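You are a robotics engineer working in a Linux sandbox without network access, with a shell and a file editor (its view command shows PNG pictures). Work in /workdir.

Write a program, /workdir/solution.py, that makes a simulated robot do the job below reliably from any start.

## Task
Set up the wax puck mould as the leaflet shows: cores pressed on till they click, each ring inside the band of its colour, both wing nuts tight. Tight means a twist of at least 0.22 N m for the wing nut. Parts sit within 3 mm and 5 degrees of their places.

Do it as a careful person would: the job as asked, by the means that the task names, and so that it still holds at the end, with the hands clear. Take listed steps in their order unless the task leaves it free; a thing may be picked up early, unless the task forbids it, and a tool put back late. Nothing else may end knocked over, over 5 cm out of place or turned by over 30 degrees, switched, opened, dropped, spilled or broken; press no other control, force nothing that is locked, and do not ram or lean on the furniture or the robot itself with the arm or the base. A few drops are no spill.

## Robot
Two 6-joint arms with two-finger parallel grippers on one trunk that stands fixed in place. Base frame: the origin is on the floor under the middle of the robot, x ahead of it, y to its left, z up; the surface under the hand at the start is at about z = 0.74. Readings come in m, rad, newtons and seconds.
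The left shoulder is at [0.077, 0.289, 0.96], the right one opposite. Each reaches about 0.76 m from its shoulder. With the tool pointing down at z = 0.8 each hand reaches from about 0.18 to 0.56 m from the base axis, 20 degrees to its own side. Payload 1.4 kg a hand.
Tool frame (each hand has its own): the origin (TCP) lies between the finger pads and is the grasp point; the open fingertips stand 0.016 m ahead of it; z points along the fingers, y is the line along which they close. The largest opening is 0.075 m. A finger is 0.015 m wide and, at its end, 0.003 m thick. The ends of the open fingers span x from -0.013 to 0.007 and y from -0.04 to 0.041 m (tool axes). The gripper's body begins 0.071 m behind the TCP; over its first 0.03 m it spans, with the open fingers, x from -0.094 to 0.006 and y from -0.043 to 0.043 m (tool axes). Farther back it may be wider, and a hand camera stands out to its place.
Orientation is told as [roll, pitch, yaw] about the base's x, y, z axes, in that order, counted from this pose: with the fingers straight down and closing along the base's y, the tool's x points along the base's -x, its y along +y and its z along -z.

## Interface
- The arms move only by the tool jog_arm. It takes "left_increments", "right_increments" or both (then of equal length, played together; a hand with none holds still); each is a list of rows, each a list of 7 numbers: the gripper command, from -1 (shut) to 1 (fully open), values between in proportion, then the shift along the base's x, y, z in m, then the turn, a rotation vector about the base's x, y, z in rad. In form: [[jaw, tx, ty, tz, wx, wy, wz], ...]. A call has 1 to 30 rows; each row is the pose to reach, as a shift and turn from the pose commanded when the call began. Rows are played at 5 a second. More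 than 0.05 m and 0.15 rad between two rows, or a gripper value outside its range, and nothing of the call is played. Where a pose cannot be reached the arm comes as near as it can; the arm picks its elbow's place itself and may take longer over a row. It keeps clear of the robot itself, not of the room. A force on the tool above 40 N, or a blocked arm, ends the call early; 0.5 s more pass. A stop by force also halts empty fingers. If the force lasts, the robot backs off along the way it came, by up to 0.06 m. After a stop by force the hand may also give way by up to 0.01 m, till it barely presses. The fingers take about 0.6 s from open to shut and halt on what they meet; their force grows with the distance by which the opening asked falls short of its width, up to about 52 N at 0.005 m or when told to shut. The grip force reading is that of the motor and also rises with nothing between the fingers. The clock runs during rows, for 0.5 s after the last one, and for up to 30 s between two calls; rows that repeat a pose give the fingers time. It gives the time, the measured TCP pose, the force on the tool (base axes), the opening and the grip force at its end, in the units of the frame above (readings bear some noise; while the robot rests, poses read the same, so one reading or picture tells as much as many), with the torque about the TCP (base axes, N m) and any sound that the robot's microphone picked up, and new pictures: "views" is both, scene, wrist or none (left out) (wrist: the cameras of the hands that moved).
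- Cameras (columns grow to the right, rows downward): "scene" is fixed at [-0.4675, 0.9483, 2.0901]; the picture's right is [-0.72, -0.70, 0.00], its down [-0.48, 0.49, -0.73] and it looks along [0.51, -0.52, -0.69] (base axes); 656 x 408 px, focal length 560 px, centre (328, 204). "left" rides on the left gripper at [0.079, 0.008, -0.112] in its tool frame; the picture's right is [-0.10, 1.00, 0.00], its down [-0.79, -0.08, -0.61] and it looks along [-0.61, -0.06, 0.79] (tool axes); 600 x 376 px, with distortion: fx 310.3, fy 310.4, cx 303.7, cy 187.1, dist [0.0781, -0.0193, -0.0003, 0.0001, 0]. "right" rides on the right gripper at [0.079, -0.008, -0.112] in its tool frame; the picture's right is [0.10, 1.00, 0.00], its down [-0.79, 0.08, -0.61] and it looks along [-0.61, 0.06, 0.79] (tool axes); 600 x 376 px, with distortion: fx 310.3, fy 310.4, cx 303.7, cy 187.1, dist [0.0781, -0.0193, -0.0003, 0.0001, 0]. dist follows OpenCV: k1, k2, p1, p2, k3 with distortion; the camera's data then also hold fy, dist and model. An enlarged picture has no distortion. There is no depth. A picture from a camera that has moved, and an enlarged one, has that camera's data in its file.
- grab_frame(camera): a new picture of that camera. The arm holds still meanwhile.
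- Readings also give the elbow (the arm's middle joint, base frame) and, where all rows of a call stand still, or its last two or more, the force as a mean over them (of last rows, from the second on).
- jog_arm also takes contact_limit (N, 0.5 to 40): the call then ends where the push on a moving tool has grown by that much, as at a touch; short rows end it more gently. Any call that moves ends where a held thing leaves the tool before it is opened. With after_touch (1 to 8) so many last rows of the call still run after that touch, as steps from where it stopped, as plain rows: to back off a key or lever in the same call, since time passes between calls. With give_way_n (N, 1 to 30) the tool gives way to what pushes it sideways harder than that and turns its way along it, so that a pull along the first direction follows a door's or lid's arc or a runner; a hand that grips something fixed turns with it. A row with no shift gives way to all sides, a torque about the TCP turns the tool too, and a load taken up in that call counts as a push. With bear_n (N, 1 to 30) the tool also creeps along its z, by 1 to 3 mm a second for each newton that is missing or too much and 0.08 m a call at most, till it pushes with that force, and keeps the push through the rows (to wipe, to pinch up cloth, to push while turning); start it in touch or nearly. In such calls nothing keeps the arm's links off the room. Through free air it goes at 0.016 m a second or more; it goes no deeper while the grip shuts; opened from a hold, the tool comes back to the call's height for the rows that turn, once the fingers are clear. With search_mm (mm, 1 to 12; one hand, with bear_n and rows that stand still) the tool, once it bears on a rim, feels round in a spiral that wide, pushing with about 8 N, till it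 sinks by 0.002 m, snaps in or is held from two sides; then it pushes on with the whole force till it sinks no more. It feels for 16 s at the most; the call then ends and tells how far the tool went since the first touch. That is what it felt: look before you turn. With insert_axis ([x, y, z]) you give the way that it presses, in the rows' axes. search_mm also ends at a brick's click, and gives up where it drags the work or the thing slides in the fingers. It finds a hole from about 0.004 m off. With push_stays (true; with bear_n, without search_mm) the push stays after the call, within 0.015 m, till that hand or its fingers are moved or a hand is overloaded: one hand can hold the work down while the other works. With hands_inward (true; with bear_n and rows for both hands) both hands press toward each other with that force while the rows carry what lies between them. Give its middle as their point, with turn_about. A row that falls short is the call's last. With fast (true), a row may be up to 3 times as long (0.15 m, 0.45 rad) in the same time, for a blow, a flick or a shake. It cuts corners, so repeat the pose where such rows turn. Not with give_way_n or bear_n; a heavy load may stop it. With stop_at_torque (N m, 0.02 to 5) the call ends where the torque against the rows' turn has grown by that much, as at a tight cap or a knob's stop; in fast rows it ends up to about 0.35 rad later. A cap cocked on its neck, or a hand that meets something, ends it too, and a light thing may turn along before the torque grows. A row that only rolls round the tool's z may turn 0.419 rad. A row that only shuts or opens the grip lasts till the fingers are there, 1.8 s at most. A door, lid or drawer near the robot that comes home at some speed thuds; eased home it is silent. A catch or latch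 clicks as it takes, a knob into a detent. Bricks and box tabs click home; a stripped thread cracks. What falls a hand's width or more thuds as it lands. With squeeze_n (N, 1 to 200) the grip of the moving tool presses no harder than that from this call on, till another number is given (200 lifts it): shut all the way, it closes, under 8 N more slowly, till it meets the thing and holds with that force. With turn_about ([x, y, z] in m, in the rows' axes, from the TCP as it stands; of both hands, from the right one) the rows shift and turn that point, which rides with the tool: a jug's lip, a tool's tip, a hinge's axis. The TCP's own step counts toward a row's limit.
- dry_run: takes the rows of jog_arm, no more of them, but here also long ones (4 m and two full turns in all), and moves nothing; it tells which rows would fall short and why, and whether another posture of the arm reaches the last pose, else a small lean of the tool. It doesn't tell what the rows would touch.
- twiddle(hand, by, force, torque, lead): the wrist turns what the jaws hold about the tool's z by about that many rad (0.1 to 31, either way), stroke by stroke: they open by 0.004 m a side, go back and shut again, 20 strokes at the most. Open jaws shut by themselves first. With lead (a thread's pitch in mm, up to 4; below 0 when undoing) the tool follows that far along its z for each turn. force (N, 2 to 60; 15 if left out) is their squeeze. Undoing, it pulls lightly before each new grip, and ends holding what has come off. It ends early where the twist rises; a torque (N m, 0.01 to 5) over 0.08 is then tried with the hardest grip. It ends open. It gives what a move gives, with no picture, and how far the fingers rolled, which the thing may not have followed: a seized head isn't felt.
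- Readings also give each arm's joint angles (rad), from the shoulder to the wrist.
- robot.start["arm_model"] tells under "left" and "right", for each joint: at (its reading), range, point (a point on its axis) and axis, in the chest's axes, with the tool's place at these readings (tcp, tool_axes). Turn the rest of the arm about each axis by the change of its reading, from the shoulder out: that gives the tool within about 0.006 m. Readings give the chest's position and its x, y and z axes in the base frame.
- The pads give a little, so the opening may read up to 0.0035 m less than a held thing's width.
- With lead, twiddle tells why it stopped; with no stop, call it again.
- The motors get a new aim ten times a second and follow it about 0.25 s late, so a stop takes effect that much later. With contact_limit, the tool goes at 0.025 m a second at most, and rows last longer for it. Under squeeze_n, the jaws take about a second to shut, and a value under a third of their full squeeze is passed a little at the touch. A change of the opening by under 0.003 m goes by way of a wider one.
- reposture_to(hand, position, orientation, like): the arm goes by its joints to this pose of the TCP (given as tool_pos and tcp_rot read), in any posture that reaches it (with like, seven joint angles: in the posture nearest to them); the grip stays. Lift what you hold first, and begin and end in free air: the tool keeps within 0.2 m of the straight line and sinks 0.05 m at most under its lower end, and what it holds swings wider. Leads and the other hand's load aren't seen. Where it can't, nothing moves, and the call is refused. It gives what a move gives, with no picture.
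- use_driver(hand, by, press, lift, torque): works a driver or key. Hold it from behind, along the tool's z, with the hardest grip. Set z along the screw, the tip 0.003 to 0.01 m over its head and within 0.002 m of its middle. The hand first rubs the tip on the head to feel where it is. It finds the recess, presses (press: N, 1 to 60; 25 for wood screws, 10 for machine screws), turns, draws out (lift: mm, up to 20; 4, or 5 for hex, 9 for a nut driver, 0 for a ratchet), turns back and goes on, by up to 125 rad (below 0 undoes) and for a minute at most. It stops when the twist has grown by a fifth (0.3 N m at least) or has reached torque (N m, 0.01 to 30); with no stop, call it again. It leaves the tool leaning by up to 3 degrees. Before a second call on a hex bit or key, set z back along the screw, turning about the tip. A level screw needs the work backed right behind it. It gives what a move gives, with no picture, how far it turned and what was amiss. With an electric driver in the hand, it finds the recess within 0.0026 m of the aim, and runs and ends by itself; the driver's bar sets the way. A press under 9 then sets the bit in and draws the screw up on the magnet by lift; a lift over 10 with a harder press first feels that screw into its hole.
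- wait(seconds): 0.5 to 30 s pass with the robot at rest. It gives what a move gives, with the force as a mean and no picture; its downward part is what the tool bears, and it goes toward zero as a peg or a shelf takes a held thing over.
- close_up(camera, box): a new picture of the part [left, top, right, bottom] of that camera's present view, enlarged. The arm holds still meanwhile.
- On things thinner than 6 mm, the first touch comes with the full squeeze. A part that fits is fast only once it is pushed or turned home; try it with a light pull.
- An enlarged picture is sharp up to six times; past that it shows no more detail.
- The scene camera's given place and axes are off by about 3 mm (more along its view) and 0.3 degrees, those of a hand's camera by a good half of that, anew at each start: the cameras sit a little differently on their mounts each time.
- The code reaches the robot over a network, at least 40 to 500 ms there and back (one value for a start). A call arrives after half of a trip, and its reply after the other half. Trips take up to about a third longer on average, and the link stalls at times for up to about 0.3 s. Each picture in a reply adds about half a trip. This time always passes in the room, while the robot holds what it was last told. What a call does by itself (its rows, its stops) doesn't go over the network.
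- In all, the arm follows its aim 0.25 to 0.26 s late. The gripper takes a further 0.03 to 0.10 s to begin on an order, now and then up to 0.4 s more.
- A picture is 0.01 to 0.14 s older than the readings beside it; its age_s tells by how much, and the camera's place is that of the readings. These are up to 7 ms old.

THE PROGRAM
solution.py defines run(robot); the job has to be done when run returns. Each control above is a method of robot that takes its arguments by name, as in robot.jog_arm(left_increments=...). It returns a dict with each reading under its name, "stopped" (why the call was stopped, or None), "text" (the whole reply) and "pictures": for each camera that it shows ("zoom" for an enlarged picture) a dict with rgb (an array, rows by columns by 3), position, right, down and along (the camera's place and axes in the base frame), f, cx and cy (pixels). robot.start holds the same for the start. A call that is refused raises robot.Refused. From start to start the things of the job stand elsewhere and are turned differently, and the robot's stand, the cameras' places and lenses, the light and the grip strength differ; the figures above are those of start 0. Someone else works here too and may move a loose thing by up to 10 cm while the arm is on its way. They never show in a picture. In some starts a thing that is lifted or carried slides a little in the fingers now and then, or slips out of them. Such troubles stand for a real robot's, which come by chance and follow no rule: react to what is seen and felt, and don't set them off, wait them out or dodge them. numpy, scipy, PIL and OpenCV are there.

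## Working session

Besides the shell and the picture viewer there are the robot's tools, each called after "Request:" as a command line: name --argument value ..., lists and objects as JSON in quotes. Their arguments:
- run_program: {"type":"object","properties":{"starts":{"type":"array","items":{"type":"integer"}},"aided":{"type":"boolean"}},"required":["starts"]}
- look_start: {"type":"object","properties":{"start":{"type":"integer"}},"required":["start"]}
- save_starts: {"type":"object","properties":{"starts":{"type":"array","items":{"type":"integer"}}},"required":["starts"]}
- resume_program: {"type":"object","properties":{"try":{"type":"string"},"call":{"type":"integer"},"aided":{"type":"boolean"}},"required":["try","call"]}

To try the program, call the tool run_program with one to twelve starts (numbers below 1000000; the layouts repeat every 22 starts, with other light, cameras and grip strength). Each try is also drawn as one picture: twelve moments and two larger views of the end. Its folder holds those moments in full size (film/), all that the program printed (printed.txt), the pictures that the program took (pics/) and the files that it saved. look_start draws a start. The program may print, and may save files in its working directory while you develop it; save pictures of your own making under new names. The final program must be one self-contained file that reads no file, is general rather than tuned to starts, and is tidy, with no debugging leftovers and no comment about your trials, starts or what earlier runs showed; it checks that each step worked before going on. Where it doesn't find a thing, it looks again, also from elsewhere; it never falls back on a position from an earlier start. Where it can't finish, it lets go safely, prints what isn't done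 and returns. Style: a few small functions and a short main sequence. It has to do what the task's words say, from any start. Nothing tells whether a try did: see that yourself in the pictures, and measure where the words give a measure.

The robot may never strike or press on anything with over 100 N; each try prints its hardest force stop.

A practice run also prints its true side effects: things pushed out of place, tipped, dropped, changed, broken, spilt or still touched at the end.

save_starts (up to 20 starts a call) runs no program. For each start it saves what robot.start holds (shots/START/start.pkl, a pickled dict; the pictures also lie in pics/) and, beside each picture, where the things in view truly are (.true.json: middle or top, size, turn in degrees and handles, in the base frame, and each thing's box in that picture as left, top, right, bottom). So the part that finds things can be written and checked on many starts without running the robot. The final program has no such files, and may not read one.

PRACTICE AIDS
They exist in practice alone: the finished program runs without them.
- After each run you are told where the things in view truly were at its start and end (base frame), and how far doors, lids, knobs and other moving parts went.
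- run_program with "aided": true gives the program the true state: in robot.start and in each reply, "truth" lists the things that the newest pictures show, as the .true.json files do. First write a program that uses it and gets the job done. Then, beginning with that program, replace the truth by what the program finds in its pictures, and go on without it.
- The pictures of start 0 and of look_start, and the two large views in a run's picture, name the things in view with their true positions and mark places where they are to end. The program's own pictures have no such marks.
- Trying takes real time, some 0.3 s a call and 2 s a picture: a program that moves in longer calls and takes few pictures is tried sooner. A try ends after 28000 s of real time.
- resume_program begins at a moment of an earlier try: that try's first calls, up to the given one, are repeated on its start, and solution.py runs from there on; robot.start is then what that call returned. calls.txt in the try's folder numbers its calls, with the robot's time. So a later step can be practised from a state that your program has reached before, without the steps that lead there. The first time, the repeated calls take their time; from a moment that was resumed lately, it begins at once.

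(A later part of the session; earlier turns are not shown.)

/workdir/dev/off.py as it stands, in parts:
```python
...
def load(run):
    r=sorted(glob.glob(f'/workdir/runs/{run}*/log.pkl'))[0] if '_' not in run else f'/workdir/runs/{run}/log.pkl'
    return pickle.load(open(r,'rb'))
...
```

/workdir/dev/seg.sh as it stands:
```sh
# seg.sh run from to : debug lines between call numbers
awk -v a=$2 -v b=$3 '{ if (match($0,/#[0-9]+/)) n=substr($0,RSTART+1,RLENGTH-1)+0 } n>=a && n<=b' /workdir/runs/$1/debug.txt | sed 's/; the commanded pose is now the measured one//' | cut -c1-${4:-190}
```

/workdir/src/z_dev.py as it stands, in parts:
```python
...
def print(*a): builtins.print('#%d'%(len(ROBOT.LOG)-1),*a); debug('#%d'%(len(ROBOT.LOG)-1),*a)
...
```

View /tmp/a.png

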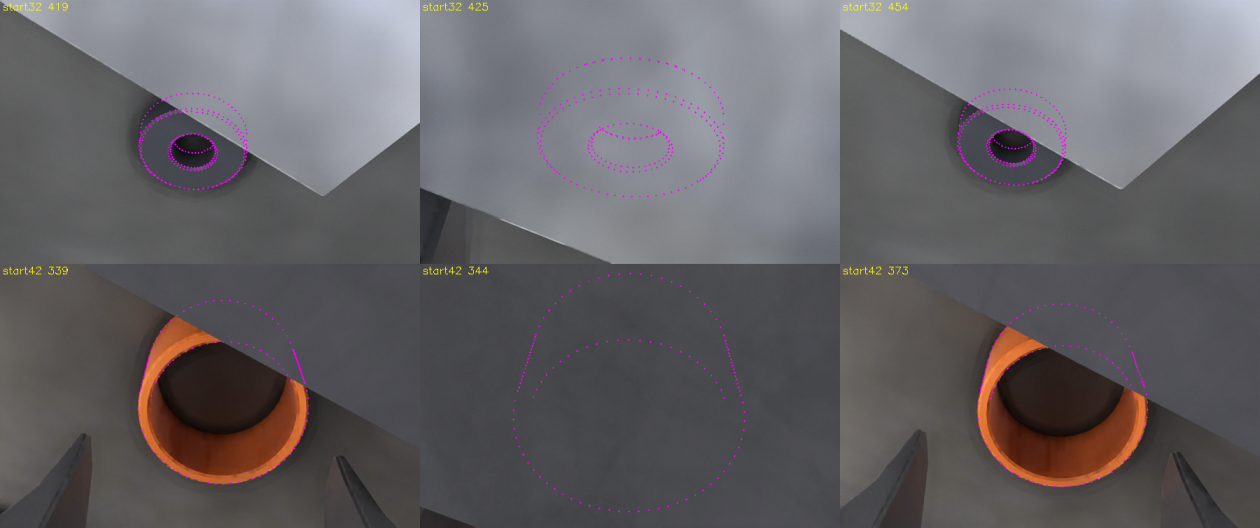

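```bash
cd /workdir/dev && sh seg.sh 033_start33 479 1276 150 | grep -v "see wing\|turned\|see mould\|torque grew" | sed 's/stopped: stopped in//; s/the held thing left the tool/LEFT/' | awk '{printf "%s;", $0} /Setback/{print "\n"}' | sed 's/  */ /g' | cut -c1-1500; python3 - <<'E'
from off import *
L=load('033_start33')
for k in list(range(763,770))+list(range(619,626)):
    nm,kw,d=L[k]; h='right' if k>700 else 'left'
    if nm=='jog_arm': r=kw[h+'_increments']; print(k,len(r),np.array(r[-1])*[1,1e3,1e3,1e3,1,1,1],{a:b for a,b in kw.items() if 'incr' not in a},d[h+'_finger_gap'],d[h+'_grip_force'],d[h+'_wrist_force'],(d['stopped'] or '')[:50])
E
```

```text
 seated [ 0.922 -1.504 -0.554] 0.01;TIGHTEN (0.098, 0) left #479; key -0.43 tilt 0.65 [ 0.4 -0.6 1.2] height 6.5; key 1.76 tilt 0.54 [0.8 0.6 0.2] height 7.4; #494 row 2 (left hand): LEFT;#494 Setback: stopped in row 2 (left hand): LEFT;

TIGHTEN (0.098, 0) left #522; key 1.38 tilt 0.54 [0.3 1.2 3. ] height 6.5; key 1.77 tilt 0.45 [-0.2 0. 2.6] height 5.9; #538 row 4 (left hand): LEFT; key 1.78 tilt 0.45 [0.2 0. 0.1] height 5.4; #545 row 16 (left hand): LEFT; key 1.78 tilt 0.45 [0.3 0.6 3.2] height 5.4; key 1.77 tilt 0.53 [0.5 0.9 3.6] height 4.3; key 1.78 tilt 0.45 [-1.6 1. 1. ] height 4.1; key 1.77 tilt 0.53 [1.3 0.3 0.4] height 2.9; #574 row 13 (left hand): LEFT; key 1.78 tilt 0.45 [-0.2 0.2 -0.5] height 2.8; #582 row 16 (left hand): LEFT; key 1.78 tilt 0.45 [-0.5 1.5 1.3] height 1.7; key 1.77 tilt 0.44 [-0.6 0.5 3.2] height 0.3; key 1.78 tilt 0.44 [-0.6 1. 3.3] height 0.6; key 1.77 tilt 0.44 [-0.7 1. 1.2] height -0.6; key 1.77 tilt 0.65 [1. 0.8 3.4] height -0.0; key 1.74 tilt 0.44 [-2.2 2. 16.9] height -0.6;#624 Setback: the fingers do not get round the nut;

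TIGHTEN (0.098, 0) left #651; key -0.08 tilt 0.66 [ 0.5 -0.9 0.3] height 0.1; key 1.77 tilt 0.44 [-2.3 0.6 4.2] height -0.5; key 1.81 tilt 0.44 [-1.1 0.1 1.6] height -1.0; #673 row 19 (left hand): LEFT; key 1.79 tilt 0.44 [-1. -0.7 3.3] height -0.7; #681 row 3 (left hand): LEFT; key 1.78 tilt 0.44 [-1.6 1.2 0.6] height -1.0; #688 row 6 (left hand): LEFT; key 1.76 tilt 0.44 [ 1. 0.4 -1.7] height -0.5; #712 row 3 (left hand): LEFT; key 1.76 tilt 0.44 [-0.2 -0.6 0.5] height -0.7; #722 row 16 (left hand): LEFT; key 1.76 tilt 0.44 [-0.7 0.2 -1.8] height -0.5; #744 row 3 (left hand): LEFT; key 1.76 tilt 0.44 [-0.5 1.7 4.5] height -0.7;TIGHTEN (-0.098, 0) right #754; key -0.38 tilt 0.6 [ 0.6 -0.5 0.8] height 6.7; key 1.73 tilt 0.46 [ 0.6 -0.4 3.4] height 5.8; #768 row 2 (right hand): LEFT;#768 Setback: stopped in row 2 (right hand): LEFT;

TIGHTEN (0.098, 0) left #796; key -1.02 tilt 0.57 [ 0.2 -0.5 1.2] height -0.2; key 1.78 tilt 0.44 [ 0.7 -0.5 4.9] height 0.5; key 1.76 tilt 0.44 [-0.4 0.2 -2.4] height 0.2; key 1.77 tilt 0.44 [-2.6 1.7 1.1] height -0.1; key 1.76 tilt 0.44 [-0.9 1.6 1.9] height -0.1; key 1.76 tilt 0.44 [ 1. -0.3 1.7] height -0.1; #843 row 3 (left hand): LEFT; key 1.76 tilt 0.44 [-0. 0. 4.5] height -0.3;TIGHTEN (-0.098, 0) right #858; key 1.48 tilt 0.46 [ 0.2 -0.5 0.8] height 6.1; #867 row 15 (right hand): LEFT; key 1.73 tilt 0.46 [0.5 0.4 3. ] height 6.4; #873 row 2 (right hand): LEFT;#873 Setback: stopped in row 2 (right hand): LEFT;

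TIGHTEN (0.098, 0) left #901; key 2.04 tilt 0.44 [-0.9 0.2 1.9] height -1.5; key 1.76 tilt 0.44 [0. 1.4 2.4] height -1.1; key 1.75 tilt 0.44 [0.4 1.7 2.8] height -0.8; key 1.76 tilt 0.44 [ 1. -0. -0.5] height -0.8; key 1.74 tilt 0.44 [1. 0.8 0.3] height -0.2; key 1.75 tilt 0.44 [1.1 0.9 4.6] height -0.4;TIGHTEN (-0.098, 0) right #955; key 1.46 tilt 0.46 [0. 0.2 1.5] height 5.8; #963 row 2 (right hand): LEFT;#963 Setback: stopped in row 2 (right hand): LEFT;

TIGHTEN (0.098, 0) left #991; key 2.02 tilt 0.44 [-1. 0.3 -1.8] height -0.9; key 1.76 tilt 0.44 [ 0.2 1.2 -0.4] height -0.8; #1009 row 2 (left hand): LEFT; key 1.76 tilt 0.44 [-0.3 -0.2 0.7] height -1.1;TIGHTEN (-0.098, 0) right #1028; key 1.46 tilt 0.46 [-1.1 -0.7 -0.4] height 5.2; #1037 row 15 (right hand): LEFT; key 1.73 tilt 0.46 [1. 0.9 2.8] height 5.2; #1043 row 2 (right hand): LEFT;#1043 Setback: stopped in row 2 (right hand): LEFT;

TIGHTEN (0.098, 0) left #1071; key 2.02 tilt 0.44 [-0.7 0.4 2.1] height -0.7; key 1.74 tilt 0.44 [1. 1.6 3. ] height -0.3; key 1.76 tilt 0.44 [-1.8 0.2 -3.5] height -0.2; key 1.74 tilt 0.44 [-1.2 2.2 4.1] height -0.2; key 1.75 tilt 0.44 [2.6 0.7 3.5] height -0.2; key 1.77 tilt 0.44 [0.9 0.5 3.7] height -0.4; key 1.76 tilt 0.45 [-0. 1.4 4.5] height 0.1; key 1.74 tilt 0.44 [1. 1. 3.8] height -0.3; key 1.77 tilt 0.44 [0.3 0.5 4.6] height -1.1; key 1.75 tilt 0.44 [0.9 0.7 0.8] height -0.5;TIGHTEN (-0.098, 0) right #1158; key 1.47 tilt 0.46 [-1.7 -1.5 -0.4] height 5.6; #1166 row 2 (right hand): LEFT;#1166 Setback: stopped in row 2 (right hand): LEFT;

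TIGHTEN (0.098, 0) left #1194; key 1.95 tilt 0.44 [-0.9 1.1 1.9] height -0.6; key 1.76 tilt 0.44 [-0.7 2.1 2.2] height -0.4; #1210 row 3 (left hand): LEFT; key 1.76 tilt 0.45 [ 1.3 -1.2 0. ] height -0.1; #1220 row 4 (left hand): LEFT; key 1.76 tilt 0.45 [-0.6 0.8 4.1] height 0.1;TIGHTEN (-0.098, 0) right #1232; key 1.47 tilt 0.46 [-0.7 -0.3 -0.7] height 4.7; #1240 row 2 (right hand): LEFT;#1240 Setback: stopped in row 2 (right hand): LEFT;

TIGHTEN (0.098, 0) left #1268; key 1.84 tilt 0.45 [-1.7 2.3 -1.8] height -0.7;cpu 149 417;
763 18 [-0.52  0.35  2.76 -1.73  0.65  0.36 -1.31] {'stop_at_torque': 0.4} 0.0184 4.4 [-0.4, -0.7, 1.7] 
764 5 [ -0.25 -10.01  -2.91  26.13  -0.    -0.     0.  ] {} 0.0283 0.0 [2.7, 0.0, 0.8] 
765 13 [-0.25 -2.11 -2.16  6.44  1.01  0.3  -2.46] {'fast': True} 0.0283 0.1 [-1.9, -0.8, 0.2] 
767 7 [ -0.25   8.05   5.8  -30.5    0.12  -0.02  -0.22] {} 0.0283 0.0 [2.9, 1.2, -0.2] 
768 2 [-0.52  0.    0.    0.    0.    0.    0.  ] {'squeeze_n': 200} 0.0188 2.9 [1.5, 0.4, 0.4] stopped in row 2 (right hand): the held thing left
769 2 [-0.18  0.    0.    0.    0.    0.    0.  ] {'squeeze_n': 200} 0.0304 0.2 [0.6, -0.6, 0.3] 
619 10 [-0.52  2.95  3.8  -1.34  0.45 -0.08 -0.81] {'stop_at_torque': 0.4} 0.0183 0.1 [0.9, -2.1, 0.4] 
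620 5 [ -0.25 -10.14   5.67  25.42   0.     0.     0.  ] {} 0.0284 0.0 [2.9, -0.7, -1.1] 
621 13 [-0.25 -0.71 -0.17  7.94  0.99 -0.57 -2.4 ] {'fast': True} 0.0284 0.0 [0.3, -0.3, 0.3] 
623 7 [ -0.25  10.83  -8.39 -24.23  -0.04   0.04   0.13] {} 0.0284 0.6 [-4.2, 2.6, 3.3] 
624 4 [ -0.25   2.39  -3.27 -17.91   0.     0.    -0.01] {} 0.0285 1.6 [-7.4, 5.2, 8.9] 
625 24 [  -0.25 -422.56  432.91  159.74    0.37    0.22   -0.61] {} 0.0285 0.1 [-0.5, 0.7, 0.4] 
```

```bash
cd /workdir && wc -l src/* && cat src/a_geo.py src/b_view.py src/c_parts.py
```

```text
  150 src/a_geo.py
  135 src/b_view.py
  176 src/c_parts.py
   76 src/c_sight.py
  141 src/d_arm.py
  166 src/e_plan.py
  175 src/f_find.py
  162 src/g_work.py
   81 src/h_nuts.py
   32 src/y_main.py
   53 src/z_dev.py
 1347 total
"""Sets up the wax puck mould: discs, cores, rings, clamp plate, washers, wing nuts."""
from contextlib import suppress
from dataclasses import dataclass, replace
from functools import lru_cache
from itertools import product
from typing import Callable

import cv2
import numpy as np
from scipy.ndimage import gaussian_filter1d, maximum_filter
from scipy.optimize import least_squares, linear_sum_assignment
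from scipy.spatial.transform import Rotation

MM = 0.001
TABLE = 0.74
X, Y, Z = np.eye(3)
inv, norm = np.linalg.inv, np.linalg.norm


class Failed(Exception):
    """A step did not work."""


# ---------------------------------------------------------------- poses (4 x 4, stackable)

def shift(v):
    v = np.asarray(v, float)
    pose = np.tile(np.eye(4), v.shape[:-1] + (1, 1))
    pose[..., :3, 3] = v
    return pose


def up(height):
    return shift(np.multiply.outer(height, Z))


def turn(axis, angle=1.0):
    v = np.asarray(angle, float)[..., None] * axis
    pose = shift(0 * v)
    pose[..., :3, :3] = Rotation.from_rotvec(v.reshape(-1, 3)).as_matrix().reshape(v.shape + (3,))
    return pose


def place_of(pose):
    return pose[..., :3, 3]


def yaw_of(pose):
    return np.arctan2(-pose[..., 0, 1], pose[..., 1, 1])


def tilt_of(pose):
    return np.arccos(np.clip(pose[..., 2, 2], -1, 1))


def carried(pose, points):
    return points @ pose[..., :3, :3].swapaxes(-1, -2) + pose[..., None, :3, 3]


def nudged(pose, step):
    """The pose shifted by step[:3] and turned about its own origin by step[3:]."""
    return shift(place_of(pose) + step[..., :3]) @ turn(step[..., 3:]) @ shift(-place_of(pose)) @ pose


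def step_between(start, end):
    spin = Rotation.from_matrix(end[..., :3, :3] @ start[..., :3, :3].swapaxes(-1, -2))
    return np.concatenate([place_of(end) - place_of(start), spin.as_rotvec()], -1)


def median_pose(poses):
    return nudged(poses[0], np.median(step_between(poses[0], np.array(poses)), 0))


def levelled(pose):
    return shift(place_of(pose)) @ turn(Z, yaw_of(pose))


def rested(pose):
    """The pose, set level if it nearly is."""
    return levelled(pose) if tilt_of(pose) < .08 else pose


def wrapped(angle, period=2 * np.pi):
    return (angle + period / 2) % period - period / 2


def grid(*axes):
    return np.stack(np.meshgrid(*axes, indexing="ij"), -1).reshape(-1, len(axes))


def spread(half, step):
    return np.arange(-int(half / step), int(half / step) + 1) * step


# ---------------------------------------------------------------- the arms' geometry

AXES = np.array([Z, Y, Y, Y, X, Z])
LINKS = np.array([[.02, 0, 0], [0, 0, .264], [.245, 0, .06], [0, 0, -.074], [0, 0, 0], [-.044, 0, -.1663]])
DOWN = turn(Y, np.pi)
JOINT_RANGES = np.array([[-2.5, -1.5, -2, -3, -1.5, -2.05], [2.5, 2.05, 1.45, -.035, 1.5, 2.05]])
STIFFNESS = np.array([80, 80, 80, 10, 10, 10])
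ELBOW_MARGIN = .007                # the readings of a fully stretched arm are unsteady
BACKLASH = np.array([.0017, 0, 0, 0, .0004, .0004])


def shoulder(side):
    return np.array([.06, .3 * side, .96])


def tool_pose(side, joints):
    pose = shift(shoulder(side))
    for k in range(6):
        pose = pose @ turn(AXES[k], joints[..., k]) @ shift(LINKS[k])
    return pose @ DOWN


def joints_for(side, pose):
    """The joint angles for a tool pose, and how much farther the arm may still stretch."""
    flange = shift(-shoulder(side)) @ pose @ DOWN @ shift(-LINKS[5])
    wrist = place_of(flange)
    swing = np.arctan2(wrist[..., 1], wrist[..., 0])
    m = turn(Z, -swing) @ flange
    pitch = np.arctan2(m[..., 0, 2], m[..., 2, 2])
    out = norm(wrist[..., :2], axis=-1) - LINKS[0, 0] - LINKS[3, 2] * np.sin(pitch)
    up = wrist[..., 2] - LINKS[3, 2] * np.cos(pitch)
    upper, fore, span = norm(LINKS[1]), norm(LINKS[2]), np.hypot(out, up)
    bend = np.arccos(np.clip((span ** 2 - upper ** 2 - fore ** 2) / (2 * upper * fore), -1, 1))
    lift = np.arctan2(out, up) - np.arctan2(fore * np.sin(bend), upper + fore * np.cos(bend))
    elbow = bend - np.arctan2(LINKS[2, 0], LINKS[2, 2])
    return np.stack([swing, lift, elbow, pitch - lift - elbow, -np.arcsin(np.clip(m[..., 1, 2], -1, 1)),
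                     np.arctan2(m[..., 1, 0], m[..., 1, 1])], -1), upper + fore - span - ELBOW_MARGIN


# How far off the readings may be: arm mount, joint zeros, sag under gravity.
ERROR_SIZES = np.r_[[.008] * 3, .02, .02, .002, [.03] * 6, .03, .05, .12]


def true_tool_pose(side, joints, error):
    pitches = np.cumsum(joints[..., 1:4], -1)
    levers = np.sin(pitches + [0, 1.33, 0]) * [.42, .25, -.07]
    true = joints + error[6:12]
    true[..., 1:4] += error[12:15] * np.cumsum(levers[..., ::-1], -1)[..., ::-1]
    mount = shift(shoulder(side))
    return nudged(mount, error[:6]) @ inv(mount) @ tool_pose(side, true)


def hand_frame(yaw, lean):
    """The tool's axes when it faces along yaw, fingertips leaning ahead, and closes level."""
    return turn(Z, yaw) @ turn(Y, -np.asarray(lean)) @ DOWN


# ---------------------------------------------------------------- seeing

class View:
    """A picture with its lens and the camera's pose."""

    def __init__(self, picture):
        self.rgb = picture["rgb"].astype(np.float32)
        self.focal = np.array([picture["f"], picture.get("fy", picture["f"])])
        self.centre = np.array([picture["cx"], picture["cy"]]) - 0.5
        self.lens = picture.get("dist", [0] * 5)
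        axes = np.array([picture["right"], picture["down"], picture["along"]]).T
        self.pose = shift(picture["position"]) @ turn(Rotation.from_matrix(axes).as_rotvec())
        self.size = np.array(self.rgb.shape[1::-1])

    def pixels(self, points):
        local = (points - place_of(self.pose)) @ self.pose[:3, :3]
        flat = np.clip(local[..., :2] / np.maximum(local[..., 2:], 1e-4), -9, 9)
        r2 = np.minimum(flat[..., :1] ** 2 + flat[..., 1:] ** 2, 2)
        k1, k2, p1, p2, k3 = self.lens
        slant = np.array([p2, p1])
        bent = flat * (1 + r2 * (k1 + r2 * (k2 + r2 * k3)) + 2 * (flat @ slant)[..., None]) + r2 * slant
        return bent * self.focal + self.centre

    def shows(self, points):
        return (abs(self.pixels(points) / self.size - .5) < .5).all(-1)

    def pixel_size(self, point):
        return max((point - place_of(self.pose)) @ self.pose[:3, 2], .02) / self.focal[0]


def sample(image, pixels, outside=np.nan):
    flat = pixels.reshape(-1, 2).astype(np.float32)
    block = np.resize(flat, (len(flat) // 1024 + 1, 1024, 2))
    values = cv2.remap(image, block, None, cv2.INTER_LINEAR, borderValue=(outside,) * 4)
    return values.reshape((-1,) + image.shape[2:])[:len(flat)].reshape(pixels.shape[:-1] + image.shape[2:])


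# An outline has a row for each edge point: place, direction, and the change of colour across it (0 if unknown).

def circle(radius, height, count=40, at=(0, 0), inward=(0, 0, 0)):
    angle = np.linspace(0, 2 * np.pi, count, endpoint=False)
    out = np.c_[np.cos(angle), np.sin(angle), 0 * angle]
    return np.c_[out * radius + [*at, height], np.cross(Z, out), np.tile(inward, (count, 1))]


def line(start, end, count, leftward=(0, 0, 0)):
    along = np.subtract(end, start)
    points = start + along * (np.arange(count)[:, None] + .5) / count
    return np.c_[points, np.tile(along / norm(along), (count, 1)), np.tile(leftward, (count, 1))]


def drawn(view, pose, outline):
    """Where an outline falls in the picture, and the normals to it there."""
    at = view.pixels(carried(pose, outline[:, :3]))
    along = view.pixels(carried(pose, outline[:, :3] + 1e-4 * outline[:, 3:6])) - at
    return at, along[..., ::-1] * [1, -1] / (lengths(along)[..., None] + 1e-12)


def lengths(vectors):
    return np.sqrt(vectors ** 2 @ np.ones(vectors.shape[-1]))


def edge_strength(slope, colour):
    known = lengths(colour)
    signed = np.maximum((slope * colour) @ np.ones(3), 0) / np.maximum(known, 1e-6)
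    return np.nan_to_num(np.where(known > 0, signed, lengths(slope)))


@lru_cache(4)
def gradients(view, blur):
    soft = cv2.GaussianBlur(view.rgb, (0, 0), blur)
    return [cv2.Sobel(soft, -1, *way, scale=2.5 * blur / 8) for way in ((1, 0), (0, 1))]


def edge_scores(view, poses, outline, blur, contrast=12):
    """For each pose, how much of the outline lies on edges of the picture, from 0 to 1."""
    at, normal = drawn(view, poses, outline)
    across, down = (sample(gradient, at, 0) for gradient in gradients(view, round(blur, 1)))
    strength = edge_strength(across * normal[..., :1] + down * normal[..., 1:], outline[:, 6:])
    askew = lengths(across * normal[..., 1:] - down * normal[..., :1])
    strength = np.maximum(strength - askew, 0)
    return (strength / (strength + contrast)).mean(-1)


def nearest_edges(view, pose, outline, reach):
    """For each point of the outline, the distance (pixels) to the likeliest edge and that edge's weight."""
    at, normal = drawn(view, pose, outline)
    offsets = spread(reach + 4, .5)
    profile = sample(view.rgb, at[:, None] + offsets[:, None] * normal[:, None])
    strength = edge_strength(gaussian_filter1d(profile, 2, axis=1, order=1) * 7, outline[:, None, 6:])
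    before, middle, after = strength[:, 4:-6], strength[:, 5:-5], strength[:, 6:-4]
    weight = (middle > before) * (middle >= after) * (before * after > 0) * middle ** 2 / (middle ** 2 + 15 ** 2)
    best = np.arange(len(at)), (weight * middle ** .3 * np.exp(-(offsets[5:-5] / reach) ** 2)).argmax(1)
    fine = (after - before)[best] / np.maximum((2 * middle - before - after)[best], 1e-6) / 4
    return offsets[5:-5][best[1]] + np.clip(fine, -1, 1), weight[best]


def fit_pose(view, pose, outline, doubt, reach, expected=None):
    """Pulls an outline onto the picture's edges: the pose, the share that lies on edges, the information matrix."""
    expected = pose if expected is None else expected
    prior = np.diag(1 / np.square(doubt))
    for reach in np.geomspace(max(reach / view.pixel_size(place_of(pose)), 2), 1.5, 6):
        offsets, weight = nearest_edges(view, pose, outline, reach)
        at, normal = drawn(view, pose, outline)
        slopes = ((drawn(view, nudged(pose, 1e-5 * np.eye(6)), outline)[0] - at) * normal).sum(-1).T / 1e-5
        step, drift = np.zeros(6), step_between(expected, pose)
        for scale in np.geomspace(reach, reach / 3, 5):
            trust = weight / (1 + ((offsets - slopes @ step) / scale) ** 2) ** 2 / scale ** 2
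            information = slopes.T @ (slopes * trust[:, None])
            step = np.linalg.solve(information + prior, slopes.T @ (trust * offsets) - prior @ drift)
        pose = nudged(pose, step)
    return pose, np.mean((abs(offsets - slopes @ step) < 1) * (weight > .2)), information


def outline_of(edges, view, pose):
    return edges(place_of(inv(pose) @ view.pose))


def locate(view, guesses, edges, doubt):
    """Searches around a pose, or around several, for a thing's edges, then fits them; returns what fit_pose does."""
    guesses, doubt = guesses.reshape(-1, 4, 4), np.array(doubt)
    sight, size = place_of(guesses[0] - view.pose), view.pixel_size(place_of(guesses[0]))
    step = max(doubt[0] / (5 if len(guesses) == 1 else 2.5), 1.5 * size, .4 * MM)
    cells = grid(spread(2.5 * doubt[0], step), spread(2.5 * doubt[0], step), spread(2 * doubt[2], 1.9 * doubt[2]))
    steps = cells @ np.vstack([view.pose[:3, :2].T if doubt[0] <= doubt[2] else [X, Y], sight / norm(sight)])
    found = []
    for guess, spin in product(guesses, turn(Z, spread(min(2 * doubt[5], np.pi / 2), .08))):
        poses = shift(steps) @ guess @ spin
        scores = edge_scores(view, poses, outline_of(edges, view, guess @ spin)[::2], max(step / size / 1.5, 1))
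        scores -= .004 * ((steps / doubt[:3]) ** 2).sum(1)
        found.append((scores.max(), poses[scores.argmax()], guess))
    best = sorted(found, key=lambda row: -row[0])[:len(guesses) // 25 + 1]
    fits = [fit_pose(view, pose, outline_of(edges, view, pose), doubt, 2 * step, guess) for _, pose, guess in best]
    return max(fits, key=lambda fit: fit[1])


# ---------------------------------------------------------------- the things
# A part's origin is the middle of its foot, the base's is the middle of its top.

BASE_TOP = TABLE + .014
PINS = {(.041, .04): "orange", (-.041, -.04): "orange", (.041, -.04): "teal", (-.041, .04): "teal"}
STUDS = [(.098, 0), (-.098, 0)]
DYES = {"orange": np.array([1, -.1, -.9]), "teal": np.array([-1, .5, .5])}
DARKER = -np.ones(3)


def lathed(eye, profile, at=(0, 0), count=64, creases=False):
    """The silhouette of a turned shape, given as (radius, height) corners in mm, and perhaps its near creases."""
    profile, eye = np.array(profile) * MM, eye - [*at, 0]
    around, edges = circle(1, 0, count)[:, :3] @ eye, []
    fronts = [(around - r0) * (z1 - z0) < (eye[2] - z0) * (r1 - r0) for (r0, z0), (r1, z1) in zip(profile, profile[1:])]
    for corner, before, after in zip(profile[1:], fronts, fronts[1:]):
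        edges.append(circle(*corner, count, at)[(before != after) | (before & creases)])
    for (r0, z0), (r1, z1) in zip(profile, profile[1:]):
        if z0 - z1 > 3 * MM:
            half = np.arccos(np.clip((r0 + (r1 - r0) * (eye[2] - z0) / (z1 - z0)) / norm(eye[:2]), -1, 1))
            for out in turn(Z, np.arctan2(eye[1], eye[0]) + np.array([-half, half]))[:, :3, 0]:
                edges.append(line(r0 * out + [*at, z0], r1 * out + [*at, z1], int((z0 - z1) / .0017)))
    return np.vstack(edges)


def band_edges(eye):
    return np.vstack([circle(radius, .0002, 48, at, sign * DYES[colour])
                      for at, colour in PINS.items() for radius, sign in ((.02845, -1), (.03293, 1))])


def disc_edges(eye):
    return np.vstack([circle(.01794, .009, inward=DARKER), circle(.01549, .009, inward=-DARKER),
                      lathed(eye, [(0, 9), (22.7, 9), (23.7, 8), (23.7, 1), (22.7, 0), (0, 0)])])


def core_edges(eye):
    return lathed(eye, [(0, 40), (6, 40), (6.5, 39.3), (7.5, 10), (7.5, .5), (7, 0), (0, 0)])


def ring_edges(eye):
    return lathed(eye, [(24.2, 9), (24.2, 30.2), (25, 31), (27.2, 31), (28, 30.2), (28, .8), (27.2, 0), (0, 0)])


def plate_edges(eye):
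    corners = np.array([[.112, .07, .005], [-.112, .07, .005], [-.112, -.07, .005], [.112, -.07, .005]])
    return np.vstack([line(corners[k - 1], corners[k], 24, -DARKER) for k in range(4)]
                     + [lathed(eye, [(30, .3), (17.37, .3), (17.37, 5), (30, 5)], at, 40) for at in PINS])


def washer_edges(eye):
    rim = lathed(eye, [(0, 5), (10.6, 5), (11, 4.6), (11, .4), (10.6, 0), (0, 0)], creases=True)
    hole = lathed(eye, [(9, 0), (5, 0), (4.6, .4), (4.6, 4.6), (5, 5), (9, 5)], count=40, creases=True)
    mouth = hole[:, :2] + eye[:2] / eye[2] * np.maximum(.0046 - hole[:, 2:3], 0)
    return np.vstack([rim, hole[norm(mouth, axis=1) < .00505]])


def wing_edges(eye, end):
    corners = np.insert([(8, 2.7), (15, 6.3), (18.8, 14.7), (19.1, 16.3), (18.5, 17.9), (17.2, 19), (15.5, 19.25),
                         (13.8, 18.5), (8, 12)], 1, 0, 1) * [end * MM, 0, MM]
    fronts = end * (np.cross(Y, np.diff(corners, axis=0)) * (eye - corners[1:])).sum(1) > 0
    return ([line(a + side * Y, b + side * Y, int(norm(b - a) / MM)) for a, b, front in zip(corners, corners[1:], fronts)
             for side in (.0016, -.0016) if front != (eye[1] / side > 1)]
            + [line(corner - MM * Y, corner + MM * Y, 8) for corner in corners[1:-1][fronts[1:] != fronts[:-1]]])


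def nut_edges(eye):
    hub = lathed(eye, [(4.4, 8), (4.4, 10.7), (4.9, 11.2), (7.5, 11.2), (8, 10.7), (8, .5), (7.5, 0), (0, 0)])
    return np.vstack([hub[abs(hub[:, 1]) > .002], *wing_edges(eye, 1), *wing_edges(eye, -1)])


def stud_edges(eye):
    """The top of a stud, with the origin in the middle of its end."""
    return np.vstack([circle(.00296, 0), lathed(eye, [(2.96, 0), (3.9, -1), (3.9, -11)], count=40)])


def finger_edges(eye):
    """The silhouette of the open fingers in their own hand's camera (tool frame)."""
    chains = ([(-51.3, 39.5, -38), (-30.8, 38.5, -12), (-11.8, 37.5, 9)], [(7, 37.6, 17.9), (7, 38.6, 17.9)],
              [(7, 39.9, 9), (7, 43.4, -12), (7, 48.9, -26), (7, 59.1, -50)])
    return np.vstack([line(*(np.array(ends) * [MM, side * MM, MM]), 10, -side * DARKER)
                      for side in (1, -1) for chain in chains for ends in zip(chain, chain[1:])])


@dataclass(eq=False)
class Kind:
    """A sort of thing."""
    name: str
    edges: Callable                # its outline as seen from a given point
    marks: list                    # circles (tint, radius, height, weight, middle) on which it shows or lacks a tint
    radius: float
    height: float
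    width: float = 0               # between the pads
    tips: float = 0                # height of the fingertips over its foot
    seat: float = 0                # height of its place over the base
    entry: float = 0               # height over that place at which it meets what guides it
    play: float = .5 * MM          # how far off it still slips on
    weight: float = 0
    squeeze: float = 40
    foot: float = TABLE
    oblong: bool = False
    bulk: list = None              # upright cylinders (x, y, radius, top) that enclose it

    @property
    def overlap(self):
        """How far the fingers go down beside it."""
        return max(self.height - self.tips, .012)

    def grasp(self, yaw, lean, short):
        """The tool's pose on the thing, with the lowest corner of the fingertips just behind its middle, or short of that."""
        behind = (np.clip(1.5 / np.tan(lean + 1e-6), 2, 7.5) * MM + short)[:, None]
        return turn(Z, yaw) @ shift(self.tips * Z - behind * X) @ hand_frame(0, lean) @ shift([-.0075, 0, -.016])

    def side_grasp(self, lean):
        """The tool's pose on the thing when it lies on its side, with the fingertips just past its axis."""
        past = np.sign(lean) * (.006 - .0075 * abs(np.cos(lean)))
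        return shift(np.outer(past, X) + .62 * self.height * Z) @ hand_frame(0, lean) @ up(-.016)

    def floor(self, pose):
        """The height of its lowest point."""
        return pose[2, 3] + min(pose[2, 2], 0) * self.height - self.radius * np.sin(tilt_of(pose))


def marks(tint, *circles, at=((0, 0),)):
    return [(tint, radius * MM, height * MM, weight, middle) for radius, height, weight in circles for middle in at]


def slab(top):
    return [(x, y, .05, top) for x in (-.077, 0, .077) for y in (-.037, .037)]


BASE = Kind("base", band_edges,
            [m for at, tint in PINS.items() for m in marks(tint, (30.7, 0, .4), (20, 0, -.2), (39, 0, -.2), at=[at])],
            .13, 0, foot=BASE_TOP, oblong=True,
            bulk=slab(0) + [(*at, .004, .019) for at in PINS] + [(*at, .008, .053) for at in STUDS])
DISC = Kind("disc", disc_edges, marks("brass", (21, 9, .5), (11, 9, .5), (33, 7, -.7)),
            .024, .009, width=.047, tips=.0015, entry=.019, weight=1.3, foot=TABLE + .018)
CORE = Kind("core", core_edges, marks("light", (3, 40, .4), (3, 23, .4), (3, 8, .4), (30, 20, -1.2)),
            .0075, .04, width=.0145, tips=.014, seat=.009, entry=.01)
RINGS = {tint: Kind(f"{tint} ring", ring_edges, marks(tint, (26, 30, .5), (26, 8, .5), (48, 15, -1)),
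                    .028, .031, width=.056, tips=.011, entry=.009, play=.001, squeeze=30) for tint in DYES}
PLATE = Kind("clamp plate", plate_edges,
             marks("light", (25, 5, .2), (11, 5, -.4), at=PINS) + marks("light", (10, 5, .2), at=grid([-.098, .098], [-.055, .055])),
             .13, .033, width=.024, tips=.011, seat=.031, entry=.022, play=.0018, weight=4, squeeze=200, oblong=True,
             bulk=slab(.005) + [(0, 0, .012, .033)])
WASHER = Kind("washer", washer_edges, marks("light", (2.5, 4, -.7), (11, 2, -.7), (21, 2, 1.4)) + marks("brass", (6, 10, -2)),
              .011, .005, width=.022, tips=.0005, seat=.036, entry=.017, squeeze=30)
NUT = Kind("wing nut", nut_edges,
           marks("brass", (6, 10, .6), (27, 10, -1)) + marks("brass", (1, 14, .3), at=[(-.014, 0), (.014, 0)])
           + marks("brass", (1, 10, -.3), at=[(0, -.017), (0, .017)]),
           .019, .02, width=.016, tips=.003, seat=.0485, entry=.0045, oblong=True)

# The leaflet's steps: each kind of part, and where on the base it goes.
SEATS = {DISC: list(PINS), CORE: list(PINS), **{RINGS[tint]: [at for at in PINS if PINS[at] == tint] for tint in DYES},
         PLATE: [(0, 0)], WASHER: STUDS, NUT: STUDS}


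@dataclass(eq=False)
class Thing:
    kind: Kind
    pose: np.ndarray
    score: float = 0
    fallen: bool = False

    @property
    def middle(self):
        return place_of(self.pose @ up(self.kind.height / 2))

    @property
    def lying(self):
        return tilt_of(self.pose) > 1

    def bulk(self):
        shape = np.array(self.kind.bulk or [(0, 0, self.kind.radius, self.kind.height)])
        return np.c_[carried(self.pose, shape[:, [0, 1, 3]]), shape[:, 2]]
```

```bash
cd /workdir && cat src/c_sight.py src/d_arm.py
```

```text
@lru_cache(16)
def tints(view):
    """Maps of how brassy, orange, teal and light the picture is, with its colour cast taken out."""
    soft = cv2.GaussianBlur(view.rgb, (0, 0), 1) + 5
    hue, saturation, value = cv2.split(cv2.cvtColor(soft / np.median(soft[::4, ::4], (0, 1)), cv2.COLOR_RGB2HSV))

    def near(middle, width, least):
        return np.exp(-np.square(((hue - middle) / width) ** 2)) * np.clip((saturation - least) / .15, 0, 1)
    return {"brass": near(45, 11, .35), "orange": near(19, 13, .2), "teal": near(180, 25, .15), "light": np.log(value)}


def likely_places(view, kind, foot):
    """The poses at a given height at which the picture's colours best suit a kind of thing, with their scores."""
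    cell = 2 * MM if kind.radius < .1 else 4 * MM
    table = grid(np.arange(.16, .84, .02), spread(.76, .02), [foot])
    table = table[view.shows(table)]
    if not len(table):
        return []
    xs, ys = (np.arange(low - .02, high + .02, cell) for low, high in zip(table.min(0)[:2], table.max(0)))
    cells = grid(xs, ys, [foot]).reshape(len(xs), len(ys), 3)
    maps = tints(view)
    layers = {(tint, height): sample(maps[tint], view.pixels(cells + height * Z), 0)
              for tint, _, height, _, _ in kind.marks}
    yaws = np.arange(0, np.pi, 2 * cell / kind.radius) if kind.oblong else [0]
    scores = np.zeros((len(yaws), len(xs), len(ys)), np.float32)
    for score, yaw in zip(scores, yaws):
        for tint, radius, height, weight, at in kind.marks:
            for step in np.rint(carried(turn(Z, yaw), circle(radius, 0, 12, at)[:, :3]) / cell).astype(int):
                score += weight / 12 * np.roll(layers[tint, height], -step[:2], (0, 1))
    best = scores.max(0) * view.shows(cells + kind.height / 2 * Z)
    peaks = np.argwhere((best > .4) & (best == maximum_filter(best, int(.03 / cell))))
    peaks = sorted(map(tuple, peaks), key=lambda peak: -best[peak])[:2 if kind.radius > .1 else 8]
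    return [(best[peak], shift(cells[peak]) @ turn(Z, yaws[scores[(...,) + peak].argmax()])) for peak in peaks]


def scored(view, kind, tint, pose, share, _):
    return Thing(kind, pose, min(tint, 1) * share * edge_scores(view, pose, outline_of(kind.edges, view, pose), 1))


def sightings(view, kind, feet, doubt):
    """What may be things of a kind in a picture, standing at one of these heights, scored by colours and edges."""
    found = [scored(view, kind, tint, *locate(view, guess, kind.edges, doubt))
             for foot in feet for tint, guess in likely_places(view, kind, foot)]
    return likeliest(found, lambda point: view.pixels(point) * view.pixel_size(found[0].middle))


def tumbled(view, kind, pose):
    """Locates a thing near a pose, however it may be tilted."""
    middle = up(kind.height / 2)
    tilts = grid(spread(10, 1), spread(10, 1), [0]) * .0045 / max(kind.radius, kind.height / 2)
    guesses = levelled(pose @ middle) @ turn(tilts[norm(tilts, axis=1) < 2.1]) @ inv(middle)
    rough = locate(view, guesses, kind.edges, doubt(6, 12, .15, .039))[0]
    return locate(view, rough, kind.edges, doubt(1, 3, .05, .1 if kind.oblong else .039))


def fallen_sightings(view, kind, known):
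    """What may be things of a kind, other than the known ones, that lie anyhow and on anything."""
    blob = replace(kind, marks=[(tint, radius, 0, weight, at) for tint, radius, _, weight, at in kind.marks])
    for level in {.009, max(kind.seat, .009)}:
        for tint, middle in likely_places(view, blob, BASE_TOP + level):
            point = place_of(middle)
            apart = [norm(view.pixels(point) - view.pixels(thing.middle)) * view.pixel_size(point) for thing in known]
            if min(apart, default=1) > .015 and norm(abs(point[:2]) - shoulder(1)[:2]) < .7:
                thing = scored(view, kind, tint, *tumbled(view, kind, middle @ up(-kind.height / 2)))
                yield Thing(kind, rested(thing.pose), thing.score - .15, True)


def likeliest(things, where=lambda point: point[:2]):
    """The convincing sightings, best first, with one left of those that lie together."""
    kept = []
    for thing in sorted(things, key=lambda thing: -thing.score):
        if all(norm(where(thing.middle) - where(other.middle)) > max(thing.kind.radius, .02) for other in kept):
            kept.append(thing)
    return [thing for thing in kept if thing.score > (.12 if thing.kind.radius > .1 else .25)]


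# ---------------------------------------------------------------- one arm

WIDE_OPEN = .075
TRAVEL_HEIGHT = TABLE + .14


class Arm:
    """Moves one arm to true poses, by a model of how its readings are off."""

    def __init__(self, robot, name):
        self.robot, self.name, self.side = robot, name, 1 if name == "left" else -1
        self.reply, self.lash = robot.start, np.zeros(6)
        self.error = np.zeros(len(ERROR_SIZES))
        self.joints = joints_for(self.side, self.reading())[0]
        self.whole = View(robot.start["pictures"][name])
        self.mount = inv(self.reading()) @ self.whole.pose
        self.mounts_read = [self.mount]
        self.opening, self.aim, self.sound = WIDE_OPEN, None, ""

    def read(self, what):
        return np.array(self.reply[f"{self.name}_{what}"])

    def reading(self):
        spin = Rotation.from_euler("xyz", self.read("tcp_rot")).as_rotvec()
        return shift(self.read("tool_pos")) @ turn(spin) @ DOWN

    @property
    def pose(self):
        return true_tool_pose(self.side, self.joints + self.lash, self.error)

    @property
    def aimed(self):
        return self.joints if self.aim is None else self.aim

    def joints_to(self, pose):
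        aim = pose
        for _ in range(4):
            joints, slack = joints_for(self.side, aim)
            aim = pose @ inv(true_tool_pose(self.side, joints, self.error)) @ tool_pose(self.side, joints)
        return joints, slack

    def leeway(self, pose):
        """How far (m, or tenths of a rad) a pose lies inside the arm's reach and its joints' ranges."""
        joints, slack = self.joints_to(pose)
        return np.minimum(slack, np.minimum(joints - JOINT_RANGES[0], JOINT_RANGES[1] - joints).min(-1) / 10)

    def bearing(self, pose):
        return np.arctan2(*(place_of(pose) - shoulder(self.side))[1::-1])

    def station(self, pose):
        """The joint angles to aim at for a pose, drawn in if it is out of reach."""
        inward = min(self.joints_to(pose)[1] - MM, 0) * turn(Z, self.bearing(pose))[:3, 0]
        end = self.joints_to(shift(inward) @ pose)[0]
        return np.clip(end - np.clip(self.lash + 3 * (self.joints + self.lash - end), -BACKLASH, BACKLASH), *JOINT_RANGES)

    def strain(self, at, forces):
        """How far each soft joint's aim must lie beyond it for a point on the tool to push with these forces."""
        places = place_of(tool_pose(self.side, self.joints + 1e-5 * np.eye(7, 6)) @ at)
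        return forces @ (places[:6] - places[6]).T / 1e-5 / STIFFNESS

    def way(self, stations, pace, swing=.13):
        """Rows from the present aim through these joint angles, at most pace (m) and swing (rad) apart."""
        rows = [self.aimed]
        for end in stations:
            path = tool_pose(self.side, np.linspace(rows[-1], end, 11))
            steps = step_between(path[:-1], path[1:]) * 10
            count = int(max(norm(steps[:, :3], axis=1).max() / pace, norm(steps[:, 3:], axis=1).max() / swing)) + 1
            rows += list(np.linspace(rows[-1], end, count + 1)[1:])
        rows = np.array([rows[0], *rows, rows[-1], rows[-1]])
        return .28 * rows[:-2] + .44 * rows[1:-1] + .28 * rows[2:]      # eased, so that the soft arm doesn't swing

    def play(self, path, touching=False, **options):
        """Plays rows of joint angles. Out of touch, the next call makes up for what these fell short."""
        jaw = float(np.clip(2 * self.opening / WIDE_OPEN - 1, -1, 1))
        for part in np.split(path, range(30, len(path), 30)):
            rows = step_between(tool_pose(self.side, self.aimed), tool_pose(self.side, part)).tolist()
            self.reply = self.robot.jog_arm(**{f"{self.name}_increments": [[jaw, *row] for row in rows]}, **options)
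            before, self.joints = self.joints, joints_for(self.side, self.reading())[0]
            self.lash = np.clip(self.lash + before - self.joints, -BACKLASH, BACKLASH)
            self.sound = self.reply.get("heard") or self.sound
            self.aim = None if self.reply["stopped"] or "out of reach" in self.reply["text"] else part[-1]
            if self.reply["stopped"]:
                raise Failed(self.reply["stopped"])
        if not touching:
            self.aim = None

    def go(self, *poses, pace=.01):
        self.play(self.way(map(self.station, poses), pace))

    def travel(self, pose):
        """Goes up, across and down to a pose."""
        ends = np.array([up(max(TRAVEL_HEIGHT - end[2, 3], 0)) @ end for end in (self.pose, pose)])
        path = true_tool_pose(self.side, np.linspace(*map(self.station, ends), 4), self.error)
        path[:, 2, 3] = np.linspace(*ends[:, 2, 3], 4)
        self.go(*path, *[pose] * int(pose[2, 3] < TRAVEL_HEIGHT), pace=.04)

    def settle(self, pose, tolerance):
        for _ in range(4):
            miss = step_between(self.pose, pose)
            if norm(miss[:2]) > tolerance or abs(miss[2]) > 3 * tolerance or norm(miss[3:]) > .02:
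                self.go(pose, pace=.007)

    def push(self, poses, downward, at=np.eye(4), pace=.005, sideways=(0,)):
        """Goes to a pose, or through several, and bears on it with each of these forces in turn."""
        forces = np.outer(downward, -Z) + np.outer(sideways, turn(Z, self.joints[0])[:3, 1])
        stations = [self.station(pose) for pose in poses.reshape(-1, 4, 4)]
        self.play(self.way(stations + self.strain(at, forces), pace), True)

    def grip(self, opening, squeeze=200):
        self.opening, self.sound = opening, ""
        self.play(np.array([self.aimed] * 2), True, squeeze_n=squeeze)

    def holds(self, kind):
        return self.opening == 0 and -.004 < self.read("finger_gap") - kind.width < .002

    def park(self):
        rest = shift([.21, .48 * self.side, 1]) @ hand_frame(.8 * self.side, .1)
        if norm(step_between(self.pose, rest)[:3]) > .03:
            self.travel(rest)

    def look(self, box=None):
        """A picture from the hand's camera, or an enlarged part of it; its data also sharpen the joints' reading."""
        if box is None:
            view = View(self.robot.grab_frame(camera=self.name)["pictures"][self.name])
        else:
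            view = View(self.robot.close_up(camera=self.name, box=box)["pictures"]["zoom"])
        self.mounts_read.append(inv(self.reading()) @ view.pose)
        self.joints = joints_for(self.side, view.pose @ inv(median_pose(self.mounts_read)))[0]
        view.pose = self.pose @ self.mount
        return view

    def look_at(self, point, radius):
        whole = self.whole
        whole.pose = self.pose @ self.mount
        half = max(radius / whole.pixel_size(point) / whole.size[1], 1 / 12) * whole.size
        if half[0] > .45 * whole.size[0]:
            return self.look()
        middle = np.clip(whole.pixels(point), half, whole.size - half)
        return self.look([int(round(v)) for v in (*(middle - half), *(middle + half))])
```

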